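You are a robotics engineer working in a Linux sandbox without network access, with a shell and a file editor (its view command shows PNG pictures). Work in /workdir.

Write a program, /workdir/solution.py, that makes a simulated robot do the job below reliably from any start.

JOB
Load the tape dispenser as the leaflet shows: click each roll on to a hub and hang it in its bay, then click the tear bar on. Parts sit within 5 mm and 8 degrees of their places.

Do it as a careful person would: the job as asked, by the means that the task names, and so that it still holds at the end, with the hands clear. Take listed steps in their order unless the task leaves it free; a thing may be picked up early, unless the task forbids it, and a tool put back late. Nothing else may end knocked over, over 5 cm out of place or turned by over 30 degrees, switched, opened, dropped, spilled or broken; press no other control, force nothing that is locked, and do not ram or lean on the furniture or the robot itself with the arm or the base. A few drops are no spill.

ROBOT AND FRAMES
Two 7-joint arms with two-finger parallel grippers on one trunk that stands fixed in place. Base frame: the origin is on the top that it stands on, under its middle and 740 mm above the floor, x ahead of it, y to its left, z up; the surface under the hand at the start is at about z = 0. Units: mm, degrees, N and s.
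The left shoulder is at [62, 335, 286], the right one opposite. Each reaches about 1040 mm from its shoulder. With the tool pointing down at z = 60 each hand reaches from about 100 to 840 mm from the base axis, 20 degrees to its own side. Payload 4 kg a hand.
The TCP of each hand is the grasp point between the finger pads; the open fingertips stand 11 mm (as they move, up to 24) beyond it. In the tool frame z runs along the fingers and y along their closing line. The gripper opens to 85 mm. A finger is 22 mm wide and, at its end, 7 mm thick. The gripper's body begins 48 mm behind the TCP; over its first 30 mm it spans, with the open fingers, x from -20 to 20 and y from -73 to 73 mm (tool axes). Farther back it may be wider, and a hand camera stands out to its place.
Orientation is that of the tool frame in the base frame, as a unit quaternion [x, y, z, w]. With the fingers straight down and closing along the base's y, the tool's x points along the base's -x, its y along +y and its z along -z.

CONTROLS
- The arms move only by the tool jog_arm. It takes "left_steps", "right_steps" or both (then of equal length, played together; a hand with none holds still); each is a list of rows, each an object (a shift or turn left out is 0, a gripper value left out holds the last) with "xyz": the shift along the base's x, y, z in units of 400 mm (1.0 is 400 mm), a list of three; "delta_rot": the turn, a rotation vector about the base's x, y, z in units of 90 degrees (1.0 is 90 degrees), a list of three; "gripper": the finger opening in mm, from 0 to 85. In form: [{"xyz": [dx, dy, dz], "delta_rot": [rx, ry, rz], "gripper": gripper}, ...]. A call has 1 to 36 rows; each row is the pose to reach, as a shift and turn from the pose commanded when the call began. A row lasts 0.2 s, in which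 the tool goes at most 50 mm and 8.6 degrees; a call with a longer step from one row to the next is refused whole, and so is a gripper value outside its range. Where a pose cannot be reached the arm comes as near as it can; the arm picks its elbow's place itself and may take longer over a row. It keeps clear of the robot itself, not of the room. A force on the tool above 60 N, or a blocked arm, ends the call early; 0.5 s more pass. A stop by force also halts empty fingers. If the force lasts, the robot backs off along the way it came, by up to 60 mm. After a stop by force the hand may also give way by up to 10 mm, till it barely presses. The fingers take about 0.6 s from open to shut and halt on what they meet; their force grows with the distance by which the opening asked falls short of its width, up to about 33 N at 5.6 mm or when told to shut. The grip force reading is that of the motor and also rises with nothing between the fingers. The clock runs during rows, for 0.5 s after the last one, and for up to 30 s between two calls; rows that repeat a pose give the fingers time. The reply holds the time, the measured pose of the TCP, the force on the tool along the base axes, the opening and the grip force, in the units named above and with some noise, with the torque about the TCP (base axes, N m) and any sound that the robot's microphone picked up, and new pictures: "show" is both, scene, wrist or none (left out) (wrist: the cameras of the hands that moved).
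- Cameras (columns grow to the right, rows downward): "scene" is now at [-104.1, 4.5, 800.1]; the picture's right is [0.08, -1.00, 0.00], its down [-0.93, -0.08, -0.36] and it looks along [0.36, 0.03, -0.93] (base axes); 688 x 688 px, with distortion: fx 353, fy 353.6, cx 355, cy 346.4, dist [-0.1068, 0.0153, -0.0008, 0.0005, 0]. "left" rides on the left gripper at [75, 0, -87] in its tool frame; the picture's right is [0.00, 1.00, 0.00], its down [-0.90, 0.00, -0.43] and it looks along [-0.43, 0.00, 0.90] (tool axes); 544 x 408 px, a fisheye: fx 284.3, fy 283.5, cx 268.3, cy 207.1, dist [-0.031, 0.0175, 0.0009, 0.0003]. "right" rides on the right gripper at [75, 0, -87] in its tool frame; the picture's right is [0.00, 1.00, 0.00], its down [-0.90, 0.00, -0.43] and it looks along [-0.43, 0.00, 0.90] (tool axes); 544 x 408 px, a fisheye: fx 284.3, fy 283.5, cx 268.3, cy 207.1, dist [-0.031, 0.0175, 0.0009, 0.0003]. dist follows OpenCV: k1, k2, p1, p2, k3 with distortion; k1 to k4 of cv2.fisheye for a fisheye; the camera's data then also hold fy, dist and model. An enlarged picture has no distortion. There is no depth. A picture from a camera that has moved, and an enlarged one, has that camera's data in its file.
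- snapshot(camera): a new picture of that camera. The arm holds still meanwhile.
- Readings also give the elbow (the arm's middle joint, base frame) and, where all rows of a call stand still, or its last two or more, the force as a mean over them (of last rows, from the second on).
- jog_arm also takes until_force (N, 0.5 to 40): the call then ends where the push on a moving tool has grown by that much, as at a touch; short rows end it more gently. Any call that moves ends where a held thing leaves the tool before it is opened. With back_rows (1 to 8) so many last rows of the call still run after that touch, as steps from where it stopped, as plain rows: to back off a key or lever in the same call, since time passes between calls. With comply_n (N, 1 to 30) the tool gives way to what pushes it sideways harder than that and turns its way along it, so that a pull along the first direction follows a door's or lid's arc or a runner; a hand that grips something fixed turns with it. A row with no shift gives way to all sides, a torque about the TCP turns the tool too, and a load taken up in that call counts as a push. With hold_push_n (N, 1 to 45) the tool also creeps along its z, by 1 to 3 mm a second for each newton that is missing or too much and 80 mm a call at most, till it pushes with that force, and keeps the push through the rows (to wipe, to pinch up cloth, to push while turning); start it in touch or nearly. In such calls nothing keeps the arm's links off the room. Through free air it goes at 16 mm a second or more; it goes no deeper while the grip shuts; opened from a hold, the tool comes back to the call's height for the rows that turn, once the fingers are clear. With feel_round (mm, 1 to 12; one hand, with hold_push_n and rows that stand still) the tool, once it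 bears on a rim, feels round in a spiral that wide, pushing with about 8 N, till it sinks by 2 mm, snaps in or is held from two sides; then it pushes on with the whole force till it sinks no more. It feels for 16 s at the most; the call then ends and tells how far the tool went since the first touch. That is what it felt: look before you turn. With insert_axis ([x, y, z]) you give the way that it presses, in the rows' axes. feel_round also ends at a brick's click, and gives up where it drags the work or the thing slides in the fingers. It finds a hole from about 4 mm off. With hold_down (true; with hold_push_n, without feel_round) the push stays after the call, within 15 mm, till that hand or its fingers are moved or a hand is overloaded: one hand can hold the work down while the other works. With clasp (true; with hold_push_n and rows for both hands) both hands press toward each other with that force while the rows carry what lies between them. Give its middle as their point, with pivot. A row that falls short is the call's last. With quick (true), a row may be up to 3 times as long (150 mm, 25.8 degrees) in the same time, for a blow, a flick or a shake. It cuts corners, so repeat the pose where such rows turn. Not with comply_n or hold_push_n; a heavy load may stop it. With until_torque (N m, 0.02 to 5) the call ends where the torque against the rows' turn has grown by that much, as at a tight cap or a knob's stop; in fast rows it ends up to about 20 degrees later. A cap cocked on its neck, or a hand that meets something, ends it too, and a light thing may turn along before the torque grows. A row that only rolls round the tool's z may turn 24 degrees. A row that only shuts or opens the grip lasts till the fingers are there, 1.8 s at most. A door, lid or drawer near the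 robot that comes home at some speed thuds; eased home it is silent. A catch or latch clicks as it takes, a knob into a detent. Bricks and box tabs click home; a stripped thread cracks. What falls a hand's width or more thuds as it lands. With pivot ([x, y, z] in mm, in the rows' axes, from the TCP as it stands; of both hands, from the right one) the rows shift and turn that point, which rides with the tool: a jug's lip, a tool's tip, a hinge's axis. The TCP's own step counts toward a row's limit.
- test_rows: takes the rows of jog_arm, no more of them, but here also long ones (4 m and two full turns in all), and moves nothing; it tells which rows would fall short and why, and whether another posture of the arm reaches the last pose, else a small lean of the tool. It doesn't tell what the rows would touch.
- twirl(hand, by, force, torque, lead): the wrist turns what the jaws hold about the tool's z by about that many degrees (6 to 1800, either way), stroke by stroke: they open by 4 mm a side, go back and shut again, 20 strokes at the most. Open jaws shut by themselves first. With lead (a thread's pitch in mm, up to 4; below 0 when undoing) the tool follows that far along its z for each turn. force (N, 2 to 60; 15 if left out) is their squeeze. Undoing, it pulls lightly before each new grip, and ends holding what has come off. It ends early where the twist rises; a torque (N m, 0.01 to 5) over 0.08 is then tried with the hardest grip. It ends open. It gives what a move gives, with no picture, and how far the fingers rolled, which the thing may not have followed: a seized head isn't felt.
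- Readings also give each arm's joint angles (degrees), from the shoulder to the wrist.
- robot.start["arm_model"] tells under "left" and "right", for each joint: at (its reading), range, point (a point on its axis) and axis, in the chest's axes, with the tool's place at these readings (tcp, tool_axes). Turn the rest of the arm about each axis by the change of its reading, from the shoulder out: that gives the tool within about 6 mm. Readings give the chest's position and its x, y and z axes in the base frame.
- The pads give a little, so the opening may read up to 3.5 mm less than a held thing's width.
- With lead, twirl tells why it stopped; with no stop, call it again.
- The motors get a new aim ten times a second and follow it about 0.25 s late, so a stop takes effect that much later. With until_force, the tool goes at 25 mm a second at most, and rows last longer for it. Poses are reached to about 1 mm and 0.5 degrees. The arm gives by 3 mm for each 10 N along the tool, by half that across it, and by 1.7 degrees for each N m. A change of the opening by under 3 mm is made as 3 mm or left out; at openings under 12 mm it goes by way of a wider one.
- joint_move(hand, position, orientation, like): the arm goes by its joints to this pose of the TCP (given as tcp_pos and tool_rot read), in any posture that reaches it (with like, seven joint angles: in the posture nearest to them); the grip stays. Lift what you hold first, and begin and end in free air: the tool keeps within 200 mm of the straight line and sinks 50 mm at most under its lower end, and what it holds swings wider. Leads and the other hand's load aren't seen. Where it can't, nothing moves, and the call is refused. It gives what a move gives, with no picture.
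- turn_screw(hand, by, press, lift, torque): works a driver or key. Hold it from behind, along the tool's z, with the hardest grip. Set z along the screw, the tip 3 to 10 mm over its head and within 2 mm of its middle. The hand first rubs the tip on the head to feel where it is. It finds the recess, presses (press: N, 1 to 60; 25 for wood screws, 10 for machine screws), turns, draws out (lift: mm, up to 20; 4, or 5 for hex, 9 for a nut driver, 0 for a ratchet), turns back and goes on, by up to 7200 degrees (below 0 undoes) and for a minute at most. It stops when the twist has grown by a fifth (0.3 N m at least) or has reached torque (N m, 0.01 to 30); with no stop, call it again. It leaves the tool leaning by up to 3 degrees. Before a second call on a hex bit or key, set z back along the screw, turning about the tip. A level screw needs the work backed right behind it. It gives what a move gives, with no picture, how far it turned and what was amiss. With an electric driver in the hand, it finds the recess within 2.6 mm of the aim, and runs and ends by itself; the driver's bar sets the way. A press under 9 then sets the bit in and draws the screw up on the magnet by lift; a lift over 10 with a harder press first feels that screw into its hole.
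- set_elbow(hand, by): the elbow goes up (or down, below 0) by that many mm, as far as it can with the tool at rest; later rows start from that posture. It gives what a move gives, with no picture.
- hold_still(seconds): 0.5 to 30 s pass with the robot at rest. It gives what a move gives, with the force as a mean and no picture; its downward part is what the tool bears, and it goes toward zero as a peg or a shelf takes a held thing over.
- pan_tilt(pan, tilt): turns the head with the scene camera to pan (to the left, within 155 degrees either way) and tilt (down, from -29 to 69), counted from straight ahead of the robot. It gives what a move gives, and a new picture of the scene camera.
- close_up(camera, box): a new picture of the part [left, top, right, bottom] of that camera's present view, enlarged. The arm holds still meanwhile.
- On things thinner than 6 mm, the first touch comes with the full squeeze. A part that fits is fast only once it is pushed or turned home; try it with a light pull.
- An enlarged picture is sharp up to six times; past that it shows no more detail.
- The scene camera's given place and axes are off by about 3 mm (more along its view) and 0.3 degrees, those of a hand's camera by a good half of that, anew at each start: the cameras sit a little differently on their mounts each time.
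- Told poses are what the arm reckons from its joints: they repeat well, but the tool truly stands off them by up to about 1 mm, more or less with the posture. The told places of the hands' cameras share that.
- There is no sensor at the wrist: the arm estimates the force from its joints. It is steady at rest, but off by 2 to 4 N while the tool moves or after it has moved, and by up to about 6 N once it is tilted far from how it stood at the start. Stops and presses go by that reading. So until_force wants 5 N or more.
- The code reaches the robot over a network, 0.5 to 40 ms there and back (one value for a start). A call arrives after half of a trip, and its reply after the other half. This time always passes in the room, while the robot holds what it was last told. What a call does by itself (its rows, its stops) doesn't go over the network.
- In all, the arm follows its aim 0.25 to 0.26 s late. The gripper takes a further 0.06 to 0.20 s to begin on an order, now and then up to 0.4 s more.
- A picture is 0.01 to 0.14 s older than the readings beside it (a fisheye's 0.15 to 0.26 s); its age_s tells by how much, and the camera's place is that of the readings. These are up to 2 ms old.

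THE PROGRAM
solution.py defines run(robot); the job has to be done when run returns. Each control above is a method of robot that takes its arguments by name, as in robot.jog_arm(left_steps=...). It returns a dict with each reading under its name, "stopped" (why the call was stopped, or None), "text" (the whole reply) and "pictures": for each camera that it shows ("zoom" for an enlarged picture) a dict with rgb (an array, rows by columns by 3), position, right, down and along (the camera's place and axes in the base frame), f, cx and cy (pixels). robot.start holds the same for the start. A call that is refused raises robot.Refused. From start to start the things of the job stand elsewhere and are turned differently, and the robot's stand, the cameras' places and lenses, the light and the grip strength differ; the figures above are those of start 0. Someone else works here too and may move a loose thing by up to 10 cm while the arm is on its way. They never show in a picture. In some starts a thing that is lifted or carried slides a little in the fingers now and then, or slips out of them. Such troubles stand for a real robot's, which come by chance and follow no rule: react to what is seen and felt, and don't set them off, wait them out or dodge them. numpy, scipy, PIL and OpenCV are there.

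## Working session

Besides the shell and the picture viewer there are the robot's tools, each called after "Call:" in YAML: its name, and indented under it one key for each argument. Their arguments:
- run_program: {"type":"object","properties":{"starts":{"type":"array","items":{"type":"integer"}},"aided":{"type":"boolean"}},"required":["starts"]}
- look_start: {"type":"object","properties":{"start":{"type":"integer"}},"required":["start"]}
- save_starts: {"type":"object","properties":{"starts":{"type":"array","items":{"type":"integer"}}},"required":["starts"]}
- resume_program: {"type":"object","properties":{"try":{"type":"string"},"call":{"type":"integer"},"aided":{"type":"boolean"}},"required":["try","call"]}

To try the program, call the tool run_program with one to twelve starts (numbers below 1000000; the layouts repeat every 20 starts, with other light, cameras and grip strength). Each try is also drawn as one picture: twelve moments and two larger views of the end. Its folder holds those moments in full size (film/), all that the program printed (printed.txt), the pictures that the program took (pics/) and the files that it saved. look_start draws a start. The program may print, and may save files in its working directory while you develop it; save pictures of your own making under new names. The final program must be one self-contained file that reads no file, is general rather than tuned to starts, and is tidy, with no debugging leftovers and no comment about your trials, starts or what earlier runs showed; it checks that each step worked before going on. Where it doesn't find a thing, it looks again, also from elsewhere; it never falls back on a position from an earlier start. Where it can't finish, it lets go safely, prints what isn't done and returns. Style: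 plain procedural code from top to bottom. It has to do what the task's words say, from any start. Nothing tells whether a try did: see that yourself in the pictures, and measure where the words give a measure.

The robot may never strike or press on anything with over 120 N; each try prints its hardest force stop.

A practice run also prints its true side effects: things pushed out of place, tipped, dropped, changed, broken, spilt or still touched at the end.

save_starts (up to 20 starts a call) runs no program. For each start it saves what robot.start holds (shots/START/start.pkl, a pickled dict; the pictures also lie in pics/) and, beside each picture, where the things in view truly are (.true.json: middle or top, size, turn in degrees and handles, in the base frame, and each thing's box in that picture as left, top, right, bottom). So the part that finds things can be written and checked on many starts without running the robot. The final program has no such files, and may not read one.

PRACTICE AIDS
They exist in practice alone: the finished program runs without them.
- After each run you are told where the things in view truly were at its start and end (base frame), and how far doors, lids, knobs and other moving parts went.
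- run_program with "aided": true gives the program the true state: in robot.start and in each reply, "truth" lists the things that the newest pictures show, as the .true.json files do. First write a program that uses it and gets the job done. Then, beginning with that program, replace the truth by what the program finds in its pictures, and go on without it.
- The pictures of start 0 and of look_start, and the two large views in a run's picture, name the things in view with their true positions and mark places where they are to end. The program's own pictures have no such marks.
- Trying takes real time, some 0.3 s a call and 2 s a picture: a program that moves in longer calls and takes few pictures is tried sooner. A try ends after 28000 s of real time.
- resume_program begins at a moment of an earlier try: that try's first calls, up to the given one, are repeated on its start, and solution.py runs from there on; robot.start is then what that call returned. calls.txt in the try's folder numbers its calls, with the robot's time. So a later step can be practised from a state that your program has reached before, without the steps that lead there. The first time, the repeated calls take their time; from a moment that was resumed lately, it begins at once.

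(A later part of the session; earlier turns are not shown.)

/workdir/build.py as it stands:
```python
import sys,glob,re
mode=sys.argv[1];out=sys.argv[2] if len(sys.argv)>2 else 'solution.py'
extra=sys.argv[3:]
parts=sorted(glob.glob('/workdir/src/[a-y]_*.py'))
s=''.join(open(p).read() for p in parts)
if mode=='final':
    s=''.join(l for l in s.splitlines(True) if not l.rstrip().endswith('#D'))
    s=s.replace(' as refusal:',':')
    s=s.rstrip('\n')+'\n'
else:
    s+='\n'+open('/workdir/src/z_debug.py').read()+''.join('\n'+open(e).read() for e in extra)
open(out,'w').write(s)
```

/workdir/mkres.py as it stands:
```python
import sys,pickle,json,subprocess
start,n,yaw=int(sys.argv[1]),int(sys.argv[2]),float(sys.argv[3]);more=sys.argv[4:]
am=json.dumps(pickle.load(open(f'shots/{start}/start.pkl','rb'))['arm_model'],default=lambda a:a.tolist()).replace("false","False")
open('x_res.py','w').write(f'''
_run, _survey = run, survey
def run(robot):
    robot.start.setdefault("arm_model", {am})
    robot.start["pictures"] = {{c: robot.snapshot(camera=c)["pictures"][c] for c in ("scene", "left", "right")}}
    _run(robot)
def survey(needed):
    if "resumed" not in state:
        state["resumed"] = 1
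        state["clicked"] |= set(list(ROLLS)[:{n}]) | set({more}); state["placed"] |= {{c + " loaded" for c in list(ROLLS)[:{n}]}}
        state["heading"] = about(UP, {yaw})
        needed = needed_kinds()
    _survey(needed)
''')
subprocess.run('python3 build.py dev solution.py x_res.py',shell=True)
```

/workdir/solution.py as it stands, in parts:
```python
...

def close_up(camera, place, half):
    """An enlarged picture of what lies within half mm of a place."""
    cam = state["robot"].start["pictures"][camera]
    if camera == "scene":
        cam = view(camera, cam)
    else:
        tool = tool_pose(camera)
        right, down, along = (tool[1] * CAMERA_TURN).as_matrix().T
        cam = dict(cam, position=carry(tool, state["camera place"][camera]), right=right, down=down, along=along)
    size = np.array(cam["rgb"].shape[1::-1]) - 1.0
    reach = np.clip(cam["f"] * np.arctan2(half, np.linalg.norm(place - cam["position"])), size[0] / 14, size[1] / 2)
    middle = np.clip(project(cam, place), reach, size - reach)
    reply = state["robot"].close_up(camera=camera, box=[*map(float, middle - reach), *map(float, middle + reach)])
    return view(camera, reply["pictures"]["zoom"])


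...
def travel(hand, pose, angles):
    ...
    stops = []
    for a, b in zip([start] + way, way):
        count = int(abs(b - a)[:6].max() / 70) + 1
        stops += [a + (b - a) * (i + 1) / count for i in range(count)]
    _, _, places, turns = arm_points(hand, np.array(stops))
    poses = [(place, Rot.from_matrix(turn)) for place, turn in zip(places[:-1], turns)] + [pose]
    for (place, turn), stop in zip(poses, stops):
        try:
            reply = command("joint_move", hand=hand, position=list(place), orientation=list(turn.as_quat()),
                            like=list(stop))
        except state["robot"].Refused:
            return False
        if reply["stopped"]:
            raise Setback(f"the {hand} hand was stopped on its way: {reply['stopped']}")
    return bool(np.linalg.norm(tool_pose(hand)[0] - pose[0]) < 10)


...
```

Call:
run_program:
  starts: [90,91,92,93,94,95,96,97,98,99]

```text
start 90: the program ran to its end; ended at 790 s after 545 calls; force stops 0; side effects: none; picture: runs/032_start90/film.png
truly, at the start (base frame, mm): tape dispenser middle [412.0, 320.0, 27.0], turned -91.0 degrees; tape hub middle [142.0, 415.0, 19.0], turned 18.0 degrees; tape hub middle [230.0, 555.0, 19.0], turned 158.0 degrees; tape hub middle [311.0, 509.0, 19.0], turned 48.0 degrees; tape hub middle [203.0, 52.0, 19.0], turned -61.0 degrees; tape hub middle [224.0, 352.0, 18.0], turned 100.0 degrees; pink starry tape roll middle [397.0, 136.0, 10.0], turned -62.0 degrees; yellow starry tape roll middle [135.0, 583.0, 10.0], turned 75.0 degrees; green starry tape roll middle [386.0, 642.0, 10.0], turned -110.0 degrees; blue starry tape roll middle [163.0, 231.0, 10.0], turned 93.0 degrees; black starry tape roll middle [382.0, 523.0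, 10.0], turned 169.0 degrees; copper tear bar middle [419.0, 52.0, 6.0], turned 4.0 degrees; red line lock middle [355.0, -52.0, 10.0], turned -90.0 degrees; letter r block middle [417.0, -52.0, 12.0], turned -90.0 degrees; red line lock middle [293.0, -52.0, 10.0], turned -90.0 degrees; letter e block middle [479.0, -52.0, 12.0], turned -92.0 degrees
truly, at the end (base frame, mm): tape dispenser middle [412.0, 320.0, 27.0], turned -91.0 degrees; tape hub middle [425.0, 277.0, 45.0], turned 179.0 degrees; tape hub middle [425.0, 235.0, 45.0], turned 179.0 degrees; tape hub middle [427.0, 362.0, 45.0], turned 179.0 degrees; tape hub middle [426.0, 320.0, 45.0], turned -1.0 degrees; tape hub middle [428.0, 404.0, 45.0], turned 179.0 degrees; pink starry tape roll middle [428.0, 403.0, 45.0], turned -1.0 degrees; yellow starry tape roll middle [427.0, 360.0, 45.0], turned -1.0 degrees; green starry tape roll middle [426.0, 318.0, 45.0], turned -1.0 degrees; blue starry tape roll middle [425.0, 276.0, 45.0], turned -1.0 degrees; black starry tape roll middle [425.0, 234.0, 45.0], turned 179.0 degrees; copper tear bar middle [372.0, 320.0, 40.0], turned 89.0 degrees; type leaflet middle [624.0, -270.0, 133.0], turned -90.0 degrees; iron type frame middle [375.0, -270.0, 9.0], turned -90.0 degrees; red tape gun middle [309.0, 851.0, 29.0], turned 10.0 degrees; letter o block middle [235.0, -210.0, 12.0], turned -85.0 degrees
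The dispenser is loaded.

start 91: the program ran to its end; ended at 1136 s after 776 calls; force stops 0; side effects: none; picture: runs/032_start91/film.png
truly, at the start (base frame, mm): tape dispenser middle [385.0, 197.0, 27.0], turned -88.0 degrees; tape hub middle [220.0, 483.0, 19.0], turned 11.0 degrees; tape hub middle [168.0, 422.0, 18.0], turned -6.0 degrees; tape hub middle [110.0, 152.0, 19.0], turned 137.0 degrees; tape hub middle [125.0, 27.0, 19.0], turned -90.0 degrees; tape hub middle [211.0, 48.0, 19.0], turned -150.0 degrees; pink starry tape roll middle [285.0, 151.0, 10.0], turned -169.0 degrees; yellow starry tape roll middle [315.0, 460.0, 10.0], turned -121.0 degrees; green starry tape roll middle [78.0, 440.0, 10.0], turned -156.0 degrees; blue starry tape roll middle [245.0, -39.0, 10.0], turned -134.0 degrees; black starry tape roll middle [402.0, 471.0, 10.0], turned 107.0 degrees; copper tear bar middle [319.0, 32.0, 6.0], turned 7.0 degrees; letter r block middle [367.0, -102.0, 12.0], turned -90.0 degrees; letter e block middle [429.0, -102.0, 12.0], turned -92.0 degrees; red line lock middle [305.0, -102.0, 10.0], turned -90.0 degrees; tape leaflet middle [565.0, 193.0, 133.0], turned -87.0 degrees
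truly, at the end (base frame, mm): tape dispenser middle [385.0, 197.0, 27.0], turned -88.0 degrees; tape hub middle [399.0, 240.0, 45.0], turned 2.0 degrees; tape hub middle [397.0, 282.0, 45.0], turned 2.0 degrees; tape hub middle [401.0, 155.0, 45.0], turned -178.0 degrees; tape hub middle [402.0, 113.0, 45.0], turned 2.0 degrees; tape hub middle [399.0, 197.0, 45.0], turned 2.0 degrees; pink starry tape roll middle [397.0, 280.0, 45.0], turned 2.0 degrees; yellow starry tape roll middle [399.0, 239.0, 45.0], turned 2.0 degrees; green starry tape roll middle [399.0, 196.0, 45.0], turned -178.0 degrees; blue starry tape roll middle [401.0, 154.0, 45.0], turned 2.0 degrees; black starry tape roll middle [402.0, 112.0, 45.0], turned 2.0 degrees; copper tear bar middle [313.0, 44.0, 7.0], turned 10.0 degrees; type leaflet middle [574.0, -320.0, 133.0], turned -90.0 degrees; iron type frame middle [325.0, -320.0, 9.0], turned -90.0 degrees; red tape gun middle [259.0, 801.0, 29.0], turned 10.0 degrees; figure one block middle [429.0, -165.0, 12.0], turned -100.0 degrees
Looking again, as the yellow is not where it was.
Looking again, as the yellow loaded slipped out of the fingers.
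Looking again, as the green slipped out of the fingers.
Looking again, as the bar slipped out of the fingers.
Looking again, as the fingers missed the bar.
Looking again, as the fingers missed the bar.
Looking again, as the fingers missed the bar.
Looking again, as there is no room to take the bar.
Looking again, as the fingers missed the bar.
Looking again, as the bar is not where it was.
Looking again, as the fingers missed the bar.
Looking again, as the fingers missed the bar.
Not done: bar

start 92: the program ran to its end; ended at 692 s after 523 calls; force stops 0; side effects: none; picture: runs/032_start92/film.png
truly, at the start (base frame, mm): tape dispenser middle [449.0, 15.0, 27.0], turned -90.0 degrees; tape hub middle [249.0, 249.0, 19.0], turned 3.0 degrees; tape hub middle [356.0, 264.0, 19.0], turned 45.0 degrees; tape hub middle [358.0, -10.0, 19.0], turned 172.0 degrees; tape hub middle [347.0, -155.0, 19.0], turned 47.0 degrees; tape hub middle [484.0, -261.0, 19.0], turned 63.0 degrees; pink starry tape roll middle [425.0, -184.0, 10.0], turned 109.0 degrees; yellow starry tape roll middle [350.0, 143.0, 10.0], turned 148.0 degrees; green starry tape roll middle [349.0, 65.0, 10.0], turned -74.0 degrees; blue starry tape roll middle [153.0, -13.0, 10.0], turned 91.0 degrees; black starry tape roll middle [143.0, 178.0, 10.0], turned -110.0 degrees; copper tear bar middle [206.0, -261.0, 6.0], turned -2.0 degrees; letter e block middle [479.0, -352.0, 12.0], turned -92.0 degrees; tape leaflet middle [632.0, 5.0, 133.0], turned -89.0 degrees; letter r block middle [417.0, -352.0, 12.0], turned -90.0 degrees; figure one block middle [479.0, -415.0, 12.0], turned -100.0 degrees
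truly, at the end (base frame, mm): tape dispenser middle [449.0, 15.0, 27.0], turned -90.0 degrees; tape hub middle [463.0, 16.0, 45.0], turned -180.0 degrees; tape hub middle [463.0, -27.0, 45.0], turned 180.0 degrees; tape hub middle [463.0, 58.0, 45.0], turned 0.0 degrees; tape hub middle [463.0, 99.0, 45.0], turned -180.0 degrees; tape hub middle [463.0, -69.0, 45.0], turned -180.0 degrees; pink starry tape roll middle [463.0, 98.0, 45.0], turned -180.0 degrees; yellow starry tape roll middle [463.0, 57.0, 45.0], turned 0.0 degrees; green starry tape roll middle [463.0, 14.0, 45.0], turned -179.0 degrees; blue starry tape roll middle [463.0, -28.0, 45.0], turned 180.0 degrees; black starry tape roll middle [463.0, -70.0, 45.0], turned 180.0 degrees; copper tear bar middle [409.0, 15.0, 40.0], turned -90.0 degrees; red tape gun middle [309.0, 551.0, 29.0], turned 10.0 degrees; letter j block middle [417.0, -415.0, 12.0], turned -90.0 degrees; letter r block middle [417.0, -352.0, 12.0], turned -90.0 degrees; letter n block middle [355.0, -415.0, 12.0], turned -88.0 degrees
truly, parts that move: brown carton right wall turns from 90 (shut) to 0 (open) degrees: 2 at the start, 2 to 2 on the way, 2 at the end; brown carton back wall turns from 90 (shut) to 0 (open) degrees: 178 at the start, 178 to 178 on the way, 178 at the end
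The dispenser is loaded.

start 93: the program ran to its end; ended at 712 s after 526 calls; force stops 0; side effects: none; picture: runs/032_start93/film.png
truly, at the start (base frame, mm): tape dispenser middle [388.0, 89.0, 27.0], turned -90.0 degrees; tape hub middle [198.0, 284.0, 19.0], turned -53.0 degrees; tape hub middle [297.0, 102.0, 19.0], turned 72.0 degrees; tape hub middle [208.0, -158.0, 19.0], turned 135.0 degrees; tape hub middle [92.0, 72.0, 19.0], turned 141.0 degrees; tape hub middle [139.0, -94.0, 19.0], turned 53.0 degrees; pink starry tape roll middle [376.0, -127.0, 10.0], turned 26.0 degrees; yellow starry tape roll middle [80.0, 222.0, 10.0], turned 63.0 degrees; green starry tape roll middle [336.0, 251.0, 10.0], turned -14.0 degrees; blue starry tape roll middle [298.0, -96.0, 10.0], turned -83.0 degrees; black starry tape roll middle [257.0, 397.0, 10.0], turned -80.0 degrees; copper tear bar middle [357.0, -231.0, 6.0], turned -20.0 degrees; tape leaflet middle [577.0, 52.0, 133.0], turned -90.0 degrees; letter r block middle [367.0, -302.0, 12.0], turned -90.0 degrees; letter e block middle [429.0, -302.0, 12.0], turned -92.0 degrees; red line lock middle [305.0, -302.0, 10.0], turned -90.0 degrees
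truly, at the end (base frame, mm): tape dispenser middle [388.0, 89.0, 27.0], turned -90.0 degrees; tape hub middle [402.0, 131.0, 45.0], turned -180.0 degrees; tape hub middle [401.0, 89.0, 45.0], turned -180.0 degrees; tape hub middle [402.0, 47.0, 45.0], turned 180.0 degrees; tape hub middle [402.0, 4.0, 45.0], turned 0.0 degrees; tape hub middle [401.0, 173.0, 45.0], turned 0.0 degrees; pink starry tape roll middle [401.0, 172.0, 45.0], turned 0.0 degrees; yellow starry tape roll middle [402.0, 130.0, 45.0], turned -180.0 degrees; green starry tape roll middle [401.0, 88.0, 45.0], turned -7.0 degrees; blue starry tape roll middle [402.0, 46.0, 45.0], turned 0.0 degrees; black starry tape roll middle [402.0, 3.0, 45.0], turned -180.0 degrees; copper tear bar middle [348.0, 89.0, 40.0], turned -90.0 degrees; red tape gun middle [259.0, 601.0, 29.0], turned 10.0 degrees; type leaflet middle [574.0, -520.0, 133.0], turned -90.0 degrees; figure one block middle [429.0, -365.0, 12.0], turned -100.0 degrees; letter j block middle [367.0, -365.0, 12.0], turned -90.0 degrees
truly, parts that move: brown carton back wall turns from 90 (shut) to 0 (open) degrees: 178 at the start, 178 to 178 on the way, 178 at the end; brown carton back top flap turns from 90 (shut) to 0 (open) degrees: 0 at the start, 0 to 0 on the way, 0 at the end
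The dispenser is loaded.

start 94: the program ran to its end; ended at 816 s after 557 calls; force stops 0; side effects: none; picture: runs/032_start94/film.png
truly, at the start (base frame, mm): tape dispenser middle [317.0, 90.0, 27.0], turned -94.0 degrees; tape hub middle [446.0, 357.0, 19.0], turned 152.0 degrees; tape hub middle [267.0, -137.0, 19.0], turned 155.0 degrees; tape hub middle [282.0, -244.0, 18.0], turned 32.0 degrees; tape hub middle [125.0, 119.0, 19.0], turned 18.0 degrees; tape hub middle [152.0, 207.0, 19.0], turned 19.0 degrees; pink starry tape roll middle [149.0, -149.0, 10.0], turned 39.0 degrees; yellow starry tape roll middle [231.0, 306.0, 10.0], turned 130.0 degrees; green starry tape roll middle [403.0, 250.0, 10.0], turned -94.0 degrees; blue starry tape roll middle [364.0, -86.0, 10.0], turned -129.0 degrees; black starry tape roll middle [24.0, 232.0, 10.0], turned 76.0 degrees; copper tear bar middle [219.0, -217.0, 6.0], turned -178.0 degrees; tape leaflet middle [579.0, 51.0, 133.0], turned -89.0 degrees; letter e block middle [429.0, -302.0, 12.0], turned -92.0 degrees; figure one block middle [429.0, -365.0, 12.0], turned -100.0 degrees; letter r block middle [367.0, -302.0, 12.0], turned -90.0 degrees
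truly, at the end (base frame, mm): tape dispenser middle [317.0, 90.0, 27.0], turned -94.0 degrees; tape hub middle [324.0, 4.0, 45.0], turned 176.0 degrees; tape hub middle [333.0, 131.0, 45.0], turned -4.0 degrees; tape hub middle [328.0, 46.0, 45.0], turned -4.0 degrees; tape hub middle [331.0, 89.0, 45.0], turned 176.0 degrees; tape hub middle [337.0, 173.0, 45.0], turned 176.0 degrees; pink starry tape roll middle [337.0, 172.0, 45.0], turned 176.0 degrees; yellow starry tape roll middle [333.0, 130.0, 45.0], turned 176.0 degrees; green starry tape roll middle [331.0, 88.0, 45.0], turned 176.0 degrees; blue starry tape roll middle [328.0, 45.0, 45.0], turned 176.0 degrees; black starry tape roll middle [324.0, 3.0, 45.0], turned 176.0 degrees; copper tear bar middle [277.0, 93.0, 40.0], turned -94.0 degrees; red tape gun middle [259.0, 601.0, 29.0], turned 10.0 degrees; type leaflet middle [574.0, -520.0, 133.0], turned -90.0 degrees; figure one block middle [429.0, -365.0, 12.0], turned -100.0 degrees; letter j block middle [367.0, -365.0, 12.0], turned -90.0 degrees
truly, parts that move: brown carton back wall turns from 90 (shut) to 0 (open) degrees: 178 at the start, 178 to 178 on the way, 178 at the end; brown carton back top flap turns from 90 (shut) to 0 (open) degrees: 0 at the start, 0 to 0 on the way, 0 at the end
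The dispenser is loaded.

start 95: the program ran to its end; ended at 741 s after 537 calls; force stops 0; side effects: none; picture: runs/032_start95/film.png
truly, at the start (base frame, mm): tape dispenser middle [445.0, 13.0, 27.0], turned -84.0 degrees; tape hub middle [298.0, 96.0, 26.0], turned 78.0 degrees; tape hub middle [131.0, -149.0, 19.0], turned -62.0 degrees; tape hub middle [255.0, -191.0, 19.0], turned 140.0 degrees; tape hub middle [332.0, -86.0, 19.0], turned -171.0 degrees; tape hub middle [196.0, 30.0, 19.0], turned 132.0 degrees; pink starry tape roll middle [336.0, -255.0, 10.0], turned 46.0 degrees; yellow starry tape roll middle [72.0, 188.0, 10.0], turned 13.0 degrees; green starry tape roll middle [357.0, 306.0, 10.0], turned 131.0 degrees; blue starry tape roll middle [413.0, -159.0, 10.0], turned -58.0 degrees; black starry tape roll middle [379.0, 203.0, 10.0], turned -103.0 degrees; copper tear bar middle [118.0, 28.0, 6.0], turned 108.0 degrees; type leaflet middle [624.0, -570.0, 133.0], turned -90.0 degrees; tape leaflet middle [624.0, -20.0, 133.0], turned -90.0 degrees; figure one block middle [479.0, -415.0, 12.0], turned -100.0 degrees; letter j block middle [417.0, -415.0, 12.0], turned -90.0 degrees
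truly, at the end (base frame, mm): tape dispenser middle [445.0, 13.0, 27.0], turned -84.0 degrees; tape hub middle [449.0, 99.0, 45.0], turned 6.0 degrees; tape hub middle [468.0, -69.0, 45.0], turned 6.0 degrees; tape hub middle [463.0, -28.0, 45.0], turned 6.0 degrees; tape hub middle [454.0, 56.0, 45.0], turned 6.0 degrees; tape hub middle [459.0, 15.0, 45.0], turned -174.0 degrees; pink starry tape roll middle [450.0, 98.0, 45.0], turned 6.0 degrees; yellow starry tape roll middle [454.0, 55.0, 45.0], turned -174.0 degrees; green starry tape roll middle [459.0, 14.0, 45.0], turned 6.0 degrees; blue starry tape roll middle [463.0, -29.0, 45.0], turned 6.0 degrees; black starry tape roll middle [468.0, -70.0, 45.0], turned 6.0 degrees; copper tear bar middle [405.0, 9.0, 40.0], turned -84.0 degrees; red tape gun middle [309.0, 551.0, 29.0], turned 10.0 degrees; letter j block middle [417.0, -415.0, 12.0], turned -90.0 degrees; letter r block middle [417.0, -352.0, 12.0], turned -90.0 degrees; letter n block middle [355.0, -415.0, 12.0], turned -88.0 degrees
truly, parts that move: brown carton right wall turns from 90 (shut) to 0 (open) degrees: 2 at the start, 2 to 2 on the way, 2 at the end; brown carton back wall turns from 90 (shut) to 0 (open) degrees: 178 at the start, 178 to 178 on the way, 178 at the end
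The dispenser is loaded.

start 96: the program ran to its end; ended at 894 s after 624 calls; force stops 0; side effects: none; picture: runs/032_start96/film.png
truly, at the start (base frame, mm): tape dispenser middle [375.0, 116.0, 27.0], turned -92.0 degrees; tape hub middle [170.0, 84.0, 19.0], turned -33.0 degrees; tape hub middle [168.0, 204.0, 19.0], turned 130.0 degrees; tape hub middle [372.0, 415.0, 19.0], turned -152.0 degrees; tape hub middle [152.0, 283.0, 19.0], turned -3.0 degrees; tape hub middle [156.0, -27.0, 19.0], turned -144.0 degrees; pink starry tape roll middle [445.0, -49.0, 10.0], turned 153.0 degrees; yellow starry tape roll middle [253.0, 367.0, 10.0], turned -154.0 degrees; green starry tape roll middle [387.0, 344.0, 10.0], turned -16.0 degrees; blue starry tape roll middle [527.0, -144.0, 10.0], turned -31.0 degrees; black starry tape roll middle [476.0, 425.0, 10.0], turned -19.0 degrees; copper tear bar middle [298.0, -115.0, 6.0], turned 0.0 degrees; tape leaflet middle [618.0, 121.0, 133.0], turned -91.0 degrees; letter r block middle [417.0, -252.0, 12.0], turned -90.0 degrees; letter e block middle [479.0, -252.0, 12.0], turned -92.0 degrees; red line lock middle [355.0, -252.0, 10.0], turned -90.0 degrees
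truly, at the end (base frame, mm): tape dispenser middle [375.0, 116.0, 27.0], turned -92.0 degrees; tape hub middle [387.0, 73.0, 45.0], turned -2.0 degrees; tape hub middle [393.0, 199.0, 45.0], turned -2.0 degrees; tape hub middle [386.0, 31.0, 45.0], turned -2.0 degrees; tape hub middle [389.0, 116.0, 45.0], turned -2.0 degrees; tape hub middle [391.0, 158.0, 45.0], turned 178.0 degrees; pink starry tape roll middle [393.0, 198.0, 45.0], turned 178.0 degrees; yellow starry tape roll middle [391.0, 157.0, 45.0], turned 178.0 degrees; green starry tape roll middle [389.0, 115.0, 45.0], turned 178.0 degrees; blue starry tape roll middle [387.0, 72.0, 45.0], turned -2.0 degrees; black starry tape roll middle [386.0, 30.0, 45.0], turned 178.0 degrees; copper tear bar middle [335.0, 118.0, 40.0], turned 87.0 degrees; red tape gun middle [309.0, 651.0, 29.0], turned 10.0 degrees; type leaflet middle [624.0, -470.0, 133.0], turned -90.0 degrees; letter j block middle [417.0, -315.0, 12.0], turned -90.0 degrees; letter n block middle [355.0, -315.0, 12.0], turned -88.0 degrees
truly, parts that move: brown carton right wall turns from 90 (shut) to 0 (open) degrees: 2 at the start, 2 to 2 on the way, 2 at the end; brown carton right top flap turns from 90 (shut) to 0 (open) degrees: -0 at the start, -0 to -0 on the way, -0 at the end
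Looking again, as the hub is not where it was.
Looking again, as the hub is not where it was.
Looking again, as the hub is not where it was.
The dispenser is loaded.

start 97: the program ran to its end; ended at 733 s after 539 calls; force stops 0; side effects: none; picture: runs/032_start97/film.png
truly, at the start (base frame, mm): tape dispenser middle [456.0, 35.0, 27.0], turned -93.0 degrees; tape hub middle [142.0, 203.0, 19.0], turned 55.0 degrees; tape hub middle [358.0, 197.0, 19.0], turned 16.0 degrees; tape hub middle [199.0, 314.0, 19.0], turned -164.0 degrees; tape hub middle [161.0, -157.0, 19.0], turned 122.0 degrees; tape hub middle [341.0, 95.0, 19.0], turned 73.0 degrees; pink starry tape roll middle [437.0, -293.0, 10.0], turned 18.0 degrees; yellow starry tape roll middle [184.0, -6.0, 10.0], turned -155.0 degrees; green starry tape roll middle [343.0, 282.0, 10.0], turned -165.0 degrees; blue starry tape roll middle [349.0, -286.0, 10.0], turned -48.0 degrees; black starry tape roll middle [166.0, 121.0, 10.0], turned -117.0 degrees; copper tear bar middle [386.0, -194.0, 6.0], turned -13.0 degrees; letter e block middle [479.0, -352.0, 12.0], turned -92.0 degrees; letter r block middle [417.0, -352.0, 12.0], turned -90.0 degrees; red line lock middle [355.0, -352.0, 10.0], turned -90.0 degrees; figure one block middle [479.0, -415.0, 12.0], turned -100.0 degrees
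truly, at the end (base frame, mm): tape dispenser middle [456.0, 35.0, 27.0], turned -93.0 degrees; tape hub middle [468.0, -8.0, 45.0], turned 177.0 degrees; tape hub middle [472.0, 76.0, 45.0], turned 177.0 degrees; tape hub middle [465.0, -50.0, 45.0], turned -4.0 degrees; tape hub middle [470.0, 34.0, 45.0], turned -3.0 degrees; tape hub middle [475.0, 118.0, 45.0], turned 177.0 degrees; pink starry tape roll middle [475.0, 117.0, 45.0], turned -3.0 degrees; yellow starry tape roll middle [472.0, 75.0, 45.0], turned -3.0 degrees; green starry tape roll middle [470.0, 33.0, 45.0], turned -3.0 degrees; blue starry tape roll middle [468.0, -9.0, 45.0], turned -3.0 degrees; black starry tape roll middle [465.0, -51.0, 45.0], turned -4.0 degrees; copper tear bar middle [416.0, 37.0, 40.0], turned -93.0 degrees; red tape gun middle [309.0, 551.0, 29.0], turned 10.0 degrees; letter j block middle [417.0, -415.0, 12.0], turned -90.0 degrees; letter r block middle [417.0, -352.0, 12.0], turned -90.0 degrees; letter n block middle [355.0, -415.0, 12.0], turned -88.0 degrees
truly, parts that move: brown carton back wall turns from 90 (shut) to 0 (open) degrees: 178 at the start, 178 to 178 on the way, 178 at the end; brown carton back bottom flap turns from 90 (shut) to 0 (open) degrees: 0 at the start, 0 to 0 on the way, 0 at the end
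The dispenser is loaded.

start 98: the program ran to its end; ended at 770 s after 551 calls; force stops 0; side effects: none; picture: runs/032_start98/film.png
truly, at the start (base frame, mm): tape dispenser middle [370.0, 65.0, 27.0], turned -95.0 degrees; tape hub middle [399.0, 393.0, 19.0], turned -129.0 degrees; tape hub middle [131.0, 95.0, 19.0], turned 18.0 degrees; tape hub middle [210.0, 256.0, 19.0], turned -153.0 degrees; tape hub middle [283.0, -130.0, 19.0], turned 66.0 degrees; tape hub middle [196.0, -148.0, 19.0], turned -79.0 degrees; pink starry tape roll middle [174.0, -37.0, 10.0], turned -82.0 degrees; yellow starry tape roll middle [126.0, 210.0, 10.0], turned 178.0 degrees; green starry tape roll middle [429.0, 230.0, 10.0], turned 98.0 degrees; blue starry tape roll middle [455.0, -104.0, 10.0], turned -117.0 degrees; black starry tape roll middle [318.0, 313.0, 10.0], turned -107.0 degrees; copper tear bar middle [355.0, -175.0, 6.0], turned 0.0 degrees; tape leaflet middle [623.0, 30.0, 133.0], turned -90.0 degrees; letter r block middle [417.0, -302.0, 12.0], turned -90.0 degrees; letter e block middle [479.0, -302.0, 12.0], turned -92.0 degrees; red line lock middle [355.0, -302.0, 10.0], turned -90.0 degrees
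truly, at the end (base frame, mm): tape dispenser middle [370.0, 65.0, 27.0], turned -95.0 degrees; tape hub middle [378.0, -19.0, 45.0], turned 176.0 degrees; tape hub middle [381.0, 22.0, 45.0], turned 175.0 degrees; tape hub middle [391.0, 148.0, 45.0], turned -4.0 degrees; tape hub middle [387.0, 106.0, 45.0], turned 175.0 degrees; tape hub middle [385.0, 64.0, 45.0], turned 176.0 degrees; pink starry tape roll middle [391.0, 147.0, 45.0], turned 176.0 degrees; yellow starry tape roll middle [387.0, 105.0, 45.0], turned -5.0 degrees; green starry tape roll middle [385.0, 63.0, 45.0], turned 175.0 degrees; blue starry tape roll middle [381.0, 21.0, 45.0], turned 175.0 degrees; black starry tape roll middle [377.0, -20.0, 45.0], turned 176.0 degrees; copper tear bar middle [330.0, 68.0, 40.0], turned -95.0 degrees; red tape gun middle [309.0, 601.0, 29.0], turned 10.0 degrees; letter j block middle [417.0, -365.0, 12.0], turned -90.0 degrees; letter n block middle [355.0, -365.0, 12.0], turned -88.0 degrees; figure one block middle [479.0, -365.0, 12.0], turned -100.0 degrees
truly, parts that move: brown carton back wall turns from 90 (shut) to 0 (open) degrees: 178 at the start, 178 to 178 on the way, 178 at the end; brown carton back bottom flap turns from 90 (shut) to 0 (open) degrees: 0 at the start, 0 to 0 on the way, 0 at the end
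The dispenser is loaded.

start 99: the program ran to its end; ended at 376 s after 297 calls; force stops 0; side effects: none; picture: runs/032_start99/film.png
truly, at the start (base frame, mm): tape dispenser middle [422.0, -19.0, 27.0], turned -96.0 degrees; tape hub middle [230.0, 363.0, 19.0], turned -63.0 degrees; tape hub middle [450.0, 250.0, 19.0], turned 121.0 degrees; tape hub middle [181.0, 29.0, 19.0], turned -127.0 degrees; tape hub middle [189.0, 219.0, 19.0], turned -32.0 degrees; tape hub middle [309.0, -286.0, 19.0], turned 124.0 degrees; pink starry tape roll middle [413.0, -229.0, 10.0], turned -139.0 degrees; yellow starry tape roll middle [127.0, 128.0, 10.0], turned -36.0 degrees; green starry tape roll middle [376.0, 267.0, 10.0], turned -7.0 degrees; blue starry tape roll middle [163.0, -74.0, 10.0], turned 145.0 degrees; black starry tape roll middle [354.0, 175.0, 10.0], turned -74.0 degrees; copper tear bar middle [160.0, -213.0, 6.0], turned -15.0 degrees; letter e block middle [479.0, -352.0, 12.0], turned -92.0 degrees; letter r block middle [417.0, -352.0, 12.0], turned -90.0 degrees; red line lock middle [355.0, -352.0, 10.0], turned -90.0 degrees; figure one block middle [479.0, -415.0, 12.0], turned -100.0 degrees
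truly, at the end (base frame, mm): tape dispenser middle [422.0, -19.0, 27.0], turned -96.0 degrees; tape hub middle [230.0, 363.0, 19.0], turned -63.0 degrees; tape hub middle [450.0, 250.0, 19.0], turned 121.0 degrees; tape hub middle [265.0, 20.0, 27.0], turned -142.0 degrees; tape hub middle [189.0, 219.0, 19.0], turned -32.0 degrees; tape hub middle [309.0, -286.0, 19.0], turned 124.0 degrees; pink starry tape roll middle [265.0, 20.0, 29.0], turned -49.0 degrees; yellow starry tape roll middle [127.0, 128.0, 10.0], turned -36.0 degrees; green starry tape roll middle [376.0, 267.0, 10.0], turned -7.0 degrees; blue starry tape roll middle [163.0, -74.0, 10.0], turned 145.0 degrees; black starry tape roll middle [354.0, 175.0, 10.0], turned -74.0 degrees; copper tear bar middle [160.0, -213.0, 6.0], turned -15.0 degrees; red tape gun middle [309.0, 551.0, 29.0], turned 10.0 degrees; letter j block middle [417.0, -415.0, 12.0], turned -90.0 degrees; letter r block middle [417.0, -352.0, 12.0], turned -90.0 degrees; letter n block middle [355.0, -415.0, 12.0], turned -88.0 degrees
truly, parts that move: brown carton right wall turns from 90 (shut) to 0 (open) degrees: 2 at the start, 2 to 2 on the way, 2 at the end; brown carton back wall turns from 90 (shut) to 0 (open) degrees: 178 at the start, 178 to 178 on the way, 178 at the end
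Looking again, as the pink didn't click.
Looking again, as the pink didn't click.
Looking again, as the pink didn't click.
Looking again, as the pink didn't click.
Looking again, as the pink didn't click.
Looking again, as the pink didn't click.
Looking again, as the pink didn't click.
Looking again, as the pink didn't click.
Looking again, as the pink didn't click.
Not done: pink, yellow, green, blue, black, bar
```

```bash
cd /workdir && md5sum solution.py && awk '{print $1,$2,$4}' runs/032_start99/calls.txt | sed -n '50,112p' | tr '\n' ';' | sed 's/jog_arm/j/g; s/joint_move/JM/g; s/close_up/C/g'; echo; ls runs/032_start99/pics/*.png | sed 's/.*\///; s/.png//' | sed -n '20,45p' | tr '\n' ' '; echo; grep -n "the bar\|Not done" runs/032_start91/printed.txt | head -3; awk '$4=="hold_still"{printf "%s@%s ",$1,$2}' runs/032_start91/calls.txt; echo; awk '$4=="hold_still"{printf "%s@%s ",$1,$2}' runs/032_start96/calls.txt
```

```text
cf930229fd9bec3396c33738ba23b224  solution.py
50 64.8 test_rows;51 65.9 j;52 66.0 C;53 67.3 j;54 67.3 C;55 69.5 j;56 70.6 j;57 72.3 j;58 73.6 j;59 75.0 j;60 75.0 C;61 76.9 JM;62 78.3 JM;63 79.6 JM;64 79.7 test_rows;65 81.0 j;66 81.0 C;67 82.6 j;68 82.6 C;69 83.8 j;70 85.0 j;71 86.1 j;72 91.0 j;73 92.1 j;74 94.3 j;75 94.3 C;76 95.5 JM;77 95.6 test_rows;78 96.7 j;79 96.7 C;80 98.2 j;81 101.6 j;82 102.9 j;83 104.1 j;84 107.2 JM;85 108.2 hold_still;86 108.2 snapshot;87 111.7 C;88 116.5 C;89 120.0 C;90 120.3 C;91 120.7 C;92 121.0 C;93 121.2 C;94 121.5 C;95 121.8 C;96 122.0 C;97 126.0 C;98 126.3 C;99 126.6 snapshot;100 129.9 JM;101 130.0 test_rows;102 130.7 j;103 130.7 C;104 131.0 C;105 131.2 C;106 132.8 j;107 133.9 j;108 135.0 j;109 138.5 j;110 139.8 j;111 140.9 j;112 144.0 JM;
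026_left 033_zoom 035_zoom 042_zoom 047_zoom 049_zoom 055_zoom 062_zoom 065_zoom 072_zoom 079_zoom 081_zoom 090_zoom 095_zoom 103_scene 104_zoom 105_zoom 107_zoom 108_zoom 109_zoom 110_zoom 111_zoom 112_zoom 113_zoom 114_zoom 115_zoom 
4:Looking again, as the bar slipped out of the fingers.
5:Looking again, as the fingers missed the bar.
6:Looking again, as the fingers missed the bar.
3@16.5 159@274.9 232@371.7 312@500.9 585@884.0 608@915.6 632@947.9 657@981.1 675@1003.7 683@1008.7 686@1012.7 711@1046.8 725@1066.8 728@1071.3 753@1104.6 
5@16.5 29@48.1 241@345.0 359@526.1 612@876.9 
```

```bash
cd /workdir && python3 mkres.py 19 0 -96 && cat >> solution.py <<'E'

_press = press
def press(thing, seats):
    try:
        _press(thing, seats)
    except Setback as s:
        print("stop:", s)
    raise SystemExit
E
python3 - <<'E'
from PIL import Image
ims=[Image.open(f'/workdir/runs/032_start99/pics/{n}_zoom.png').convert('RGB').resize((400,400)) for n in ('072','090','095')]
M=Image.new('RGB',(1200,400))
for i,m in enumerate(ims): M.paste(m,(400*i,0))
M.save('/workdir/v/m.png')
E
```

```text
(no output)
```

Call:
resume_program:
  try: "runs/032_start99"
  call: 75

```text
start 99: the program ran to its end; ended at 128 s after 33 calls; force stops 0; side effects: none; picture: runs/033_start99/film.png
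truly, at the start (base frame, mm): tape dispenser middle [422.0, -19.0, 27.0], turned -96.0 degrees; tape hub middle [230.0, 363.0, 19.0], turned -63.0 degrees; tape hub middle [450.0, 250.0, 19.0], turned 121.0 degrees; tape hub middle [181.0, 29.0, 19.0], turned -127.0 degrees; tape hub middle [189.0, 219.0, 19.0], turned -32.0 degrees; tape hub middle [309.0, -286.0, 19.0], turned 124.0 degrees; pink starry tape roll middle [413.0, -229.0, 10.0], turned -139.0 degrees; yellow starry tape roll middle [127.0, 128.0, 10.0], turned -36.0 degrees; green starry tape roll middle [376.0, 267.0, 10.0], turned -7.0 degrees; blue starry tape roll middle [163.0, -74.0, 10.0], turned 145.0 degrees; black starry tape roll middle [354.0, 175.0, 10.0], turned -74.0 degrees; copper tear bar middle [160.0, -213.0, 6.0], turned -15.0 degrees; letter e block middle [479.0, -352.0, 12.0], turned -92.0 degrees; letter r block middle [417.0, -352.0, 12.0], turned -90.0 degrees; red line lock middle [355.0, -352.0, 10.0], turned -90.0 degrees; figure one block middle [479.0, -415.0, 12.0], turned -100.0 degrees
truly, at the end (base frame, mm): tape dispenser middle [422.0, -19.0, 27.0], turned -96.0 degrees; tape hub middle [230.0, 363.0, 19.0], turned -63.0 degrees; tape hub middle [450.0, 250.0, 19.0], turned 121.0 degrees; tape hub middle [266.0, 20.0, 27.0], turned -142.0 degrees; tape hub middle [189.0, 219.0, 19.0], turned -32.0 degrees; tape hub middle [309.0, -286.0, 19.0], turned 124.0 degrees; pink starry tape roll middle [266.0, 20.0, 29.0], turned -49.0 degrees; yellow starry tape roll middle [127.0, 128.0, 10.0], turned -36.0 degrees; green starry tape roll middle [376.0, 267.0, 10.0], turned -7.0 degrees; blue starry tape roll middle [163.0, -74.0, 10.0], turned 145.0 degrees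; black starry tape roll middle [354.0, 175.0, 10.0], turned -74.0 degrees; copper tear bar middle [160.0, -213.0, 6.0], turned -15.0 degrees; hub holder middle [265.0, 20.0, 8.0], turned -90.0 degrees; tape leaflet middle [616.0, 31.0, 133.0], turned -90.0 degrees; red tape gun middle [309.0, 551.0, 29.0], turned 10.0 degrees; red line lock middle [293.0, -352.0, 10.0], turned -90.0 degrees
truly, parts that move: brown carton right wall turns from 90 (shut) to 0 (open) degrees: 2 at the start, 2 to 2 on the way, 2 at the end; brown carton right bottom flap turns from 90 (shut) to 0 (open) degrees: -0 at the start, -0 to -0 on the way, -0 at the end
stop: the pink didn't click
```

```bash
cd /workdir && cp final_v3.py solution.py; grep calibrate runs/033*/log.txt; awk '/^STEP/{f=1} f' runs/033*/log.txt | cut -c1-175 | head -22
```

```text
calibrate left [ 77.11   0.28 -90.77] 0.94
calibrate right [ 71.5    0.55 -90.02] 0.64
STEP pink held None
ranked 136 [(6.7, 'right', 1), (6.7, 'right', 0), (6.7, 'right', 23)] [ 27.  39. -50. 109.  39.  50.  99.]
    119.3 joint r [265.7, 24.7, 107.0] [14.9, 0.0, -0.1] F [-0.9, -0.6, 0.0] g 85.1 j [27, 39, -50, 109, 39, 50, 99] like [27, 39, -50, 109, 39, 50, 99]   
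    120.7 jog_a r [266.0, 24.5, 107.4] [15.1, 0.0, 0.0] F [-0.3, -0.2, 0.2] g 35.2   
SEE 17 locate pink [266.7  19.4  35.6] tilt 0.2 toward 78 yaw -0.0 share 1.0
SEE 18 locate holder [266.   19.9   6.7] tilt 0.1 toward 125 yaw 90.2 share 0.93
SEE 19 locate pink [266.6  19.3  35.7] tilt 0.2 toward 67 yaw -0.0 share 1.0
    122.7 jog_a r [266.6, 19.0, 74.4] [15.1, 0.0, 0.0] F [-0.9, -0.4, 0.0] g 35.2   
    125.7 jog_a r [266.8, 19.5, 61.0] [15.1, 0.0, -0.1] F [-0.7, 0.3, 2.9] g 35.2 {'until_force': 6}  
    127.0 jog_a r [266.5, 19.4, 86.2] [15.1, 0.0, 0.0] F [-0.7, 0.8, -1.5] g 35.2   
    128.2 jog_a r [267.1, 19.3, 113.0] [15.1, 0.0, 0.0] F [-0.3, 0.3, -0.7] g 35.2   
```

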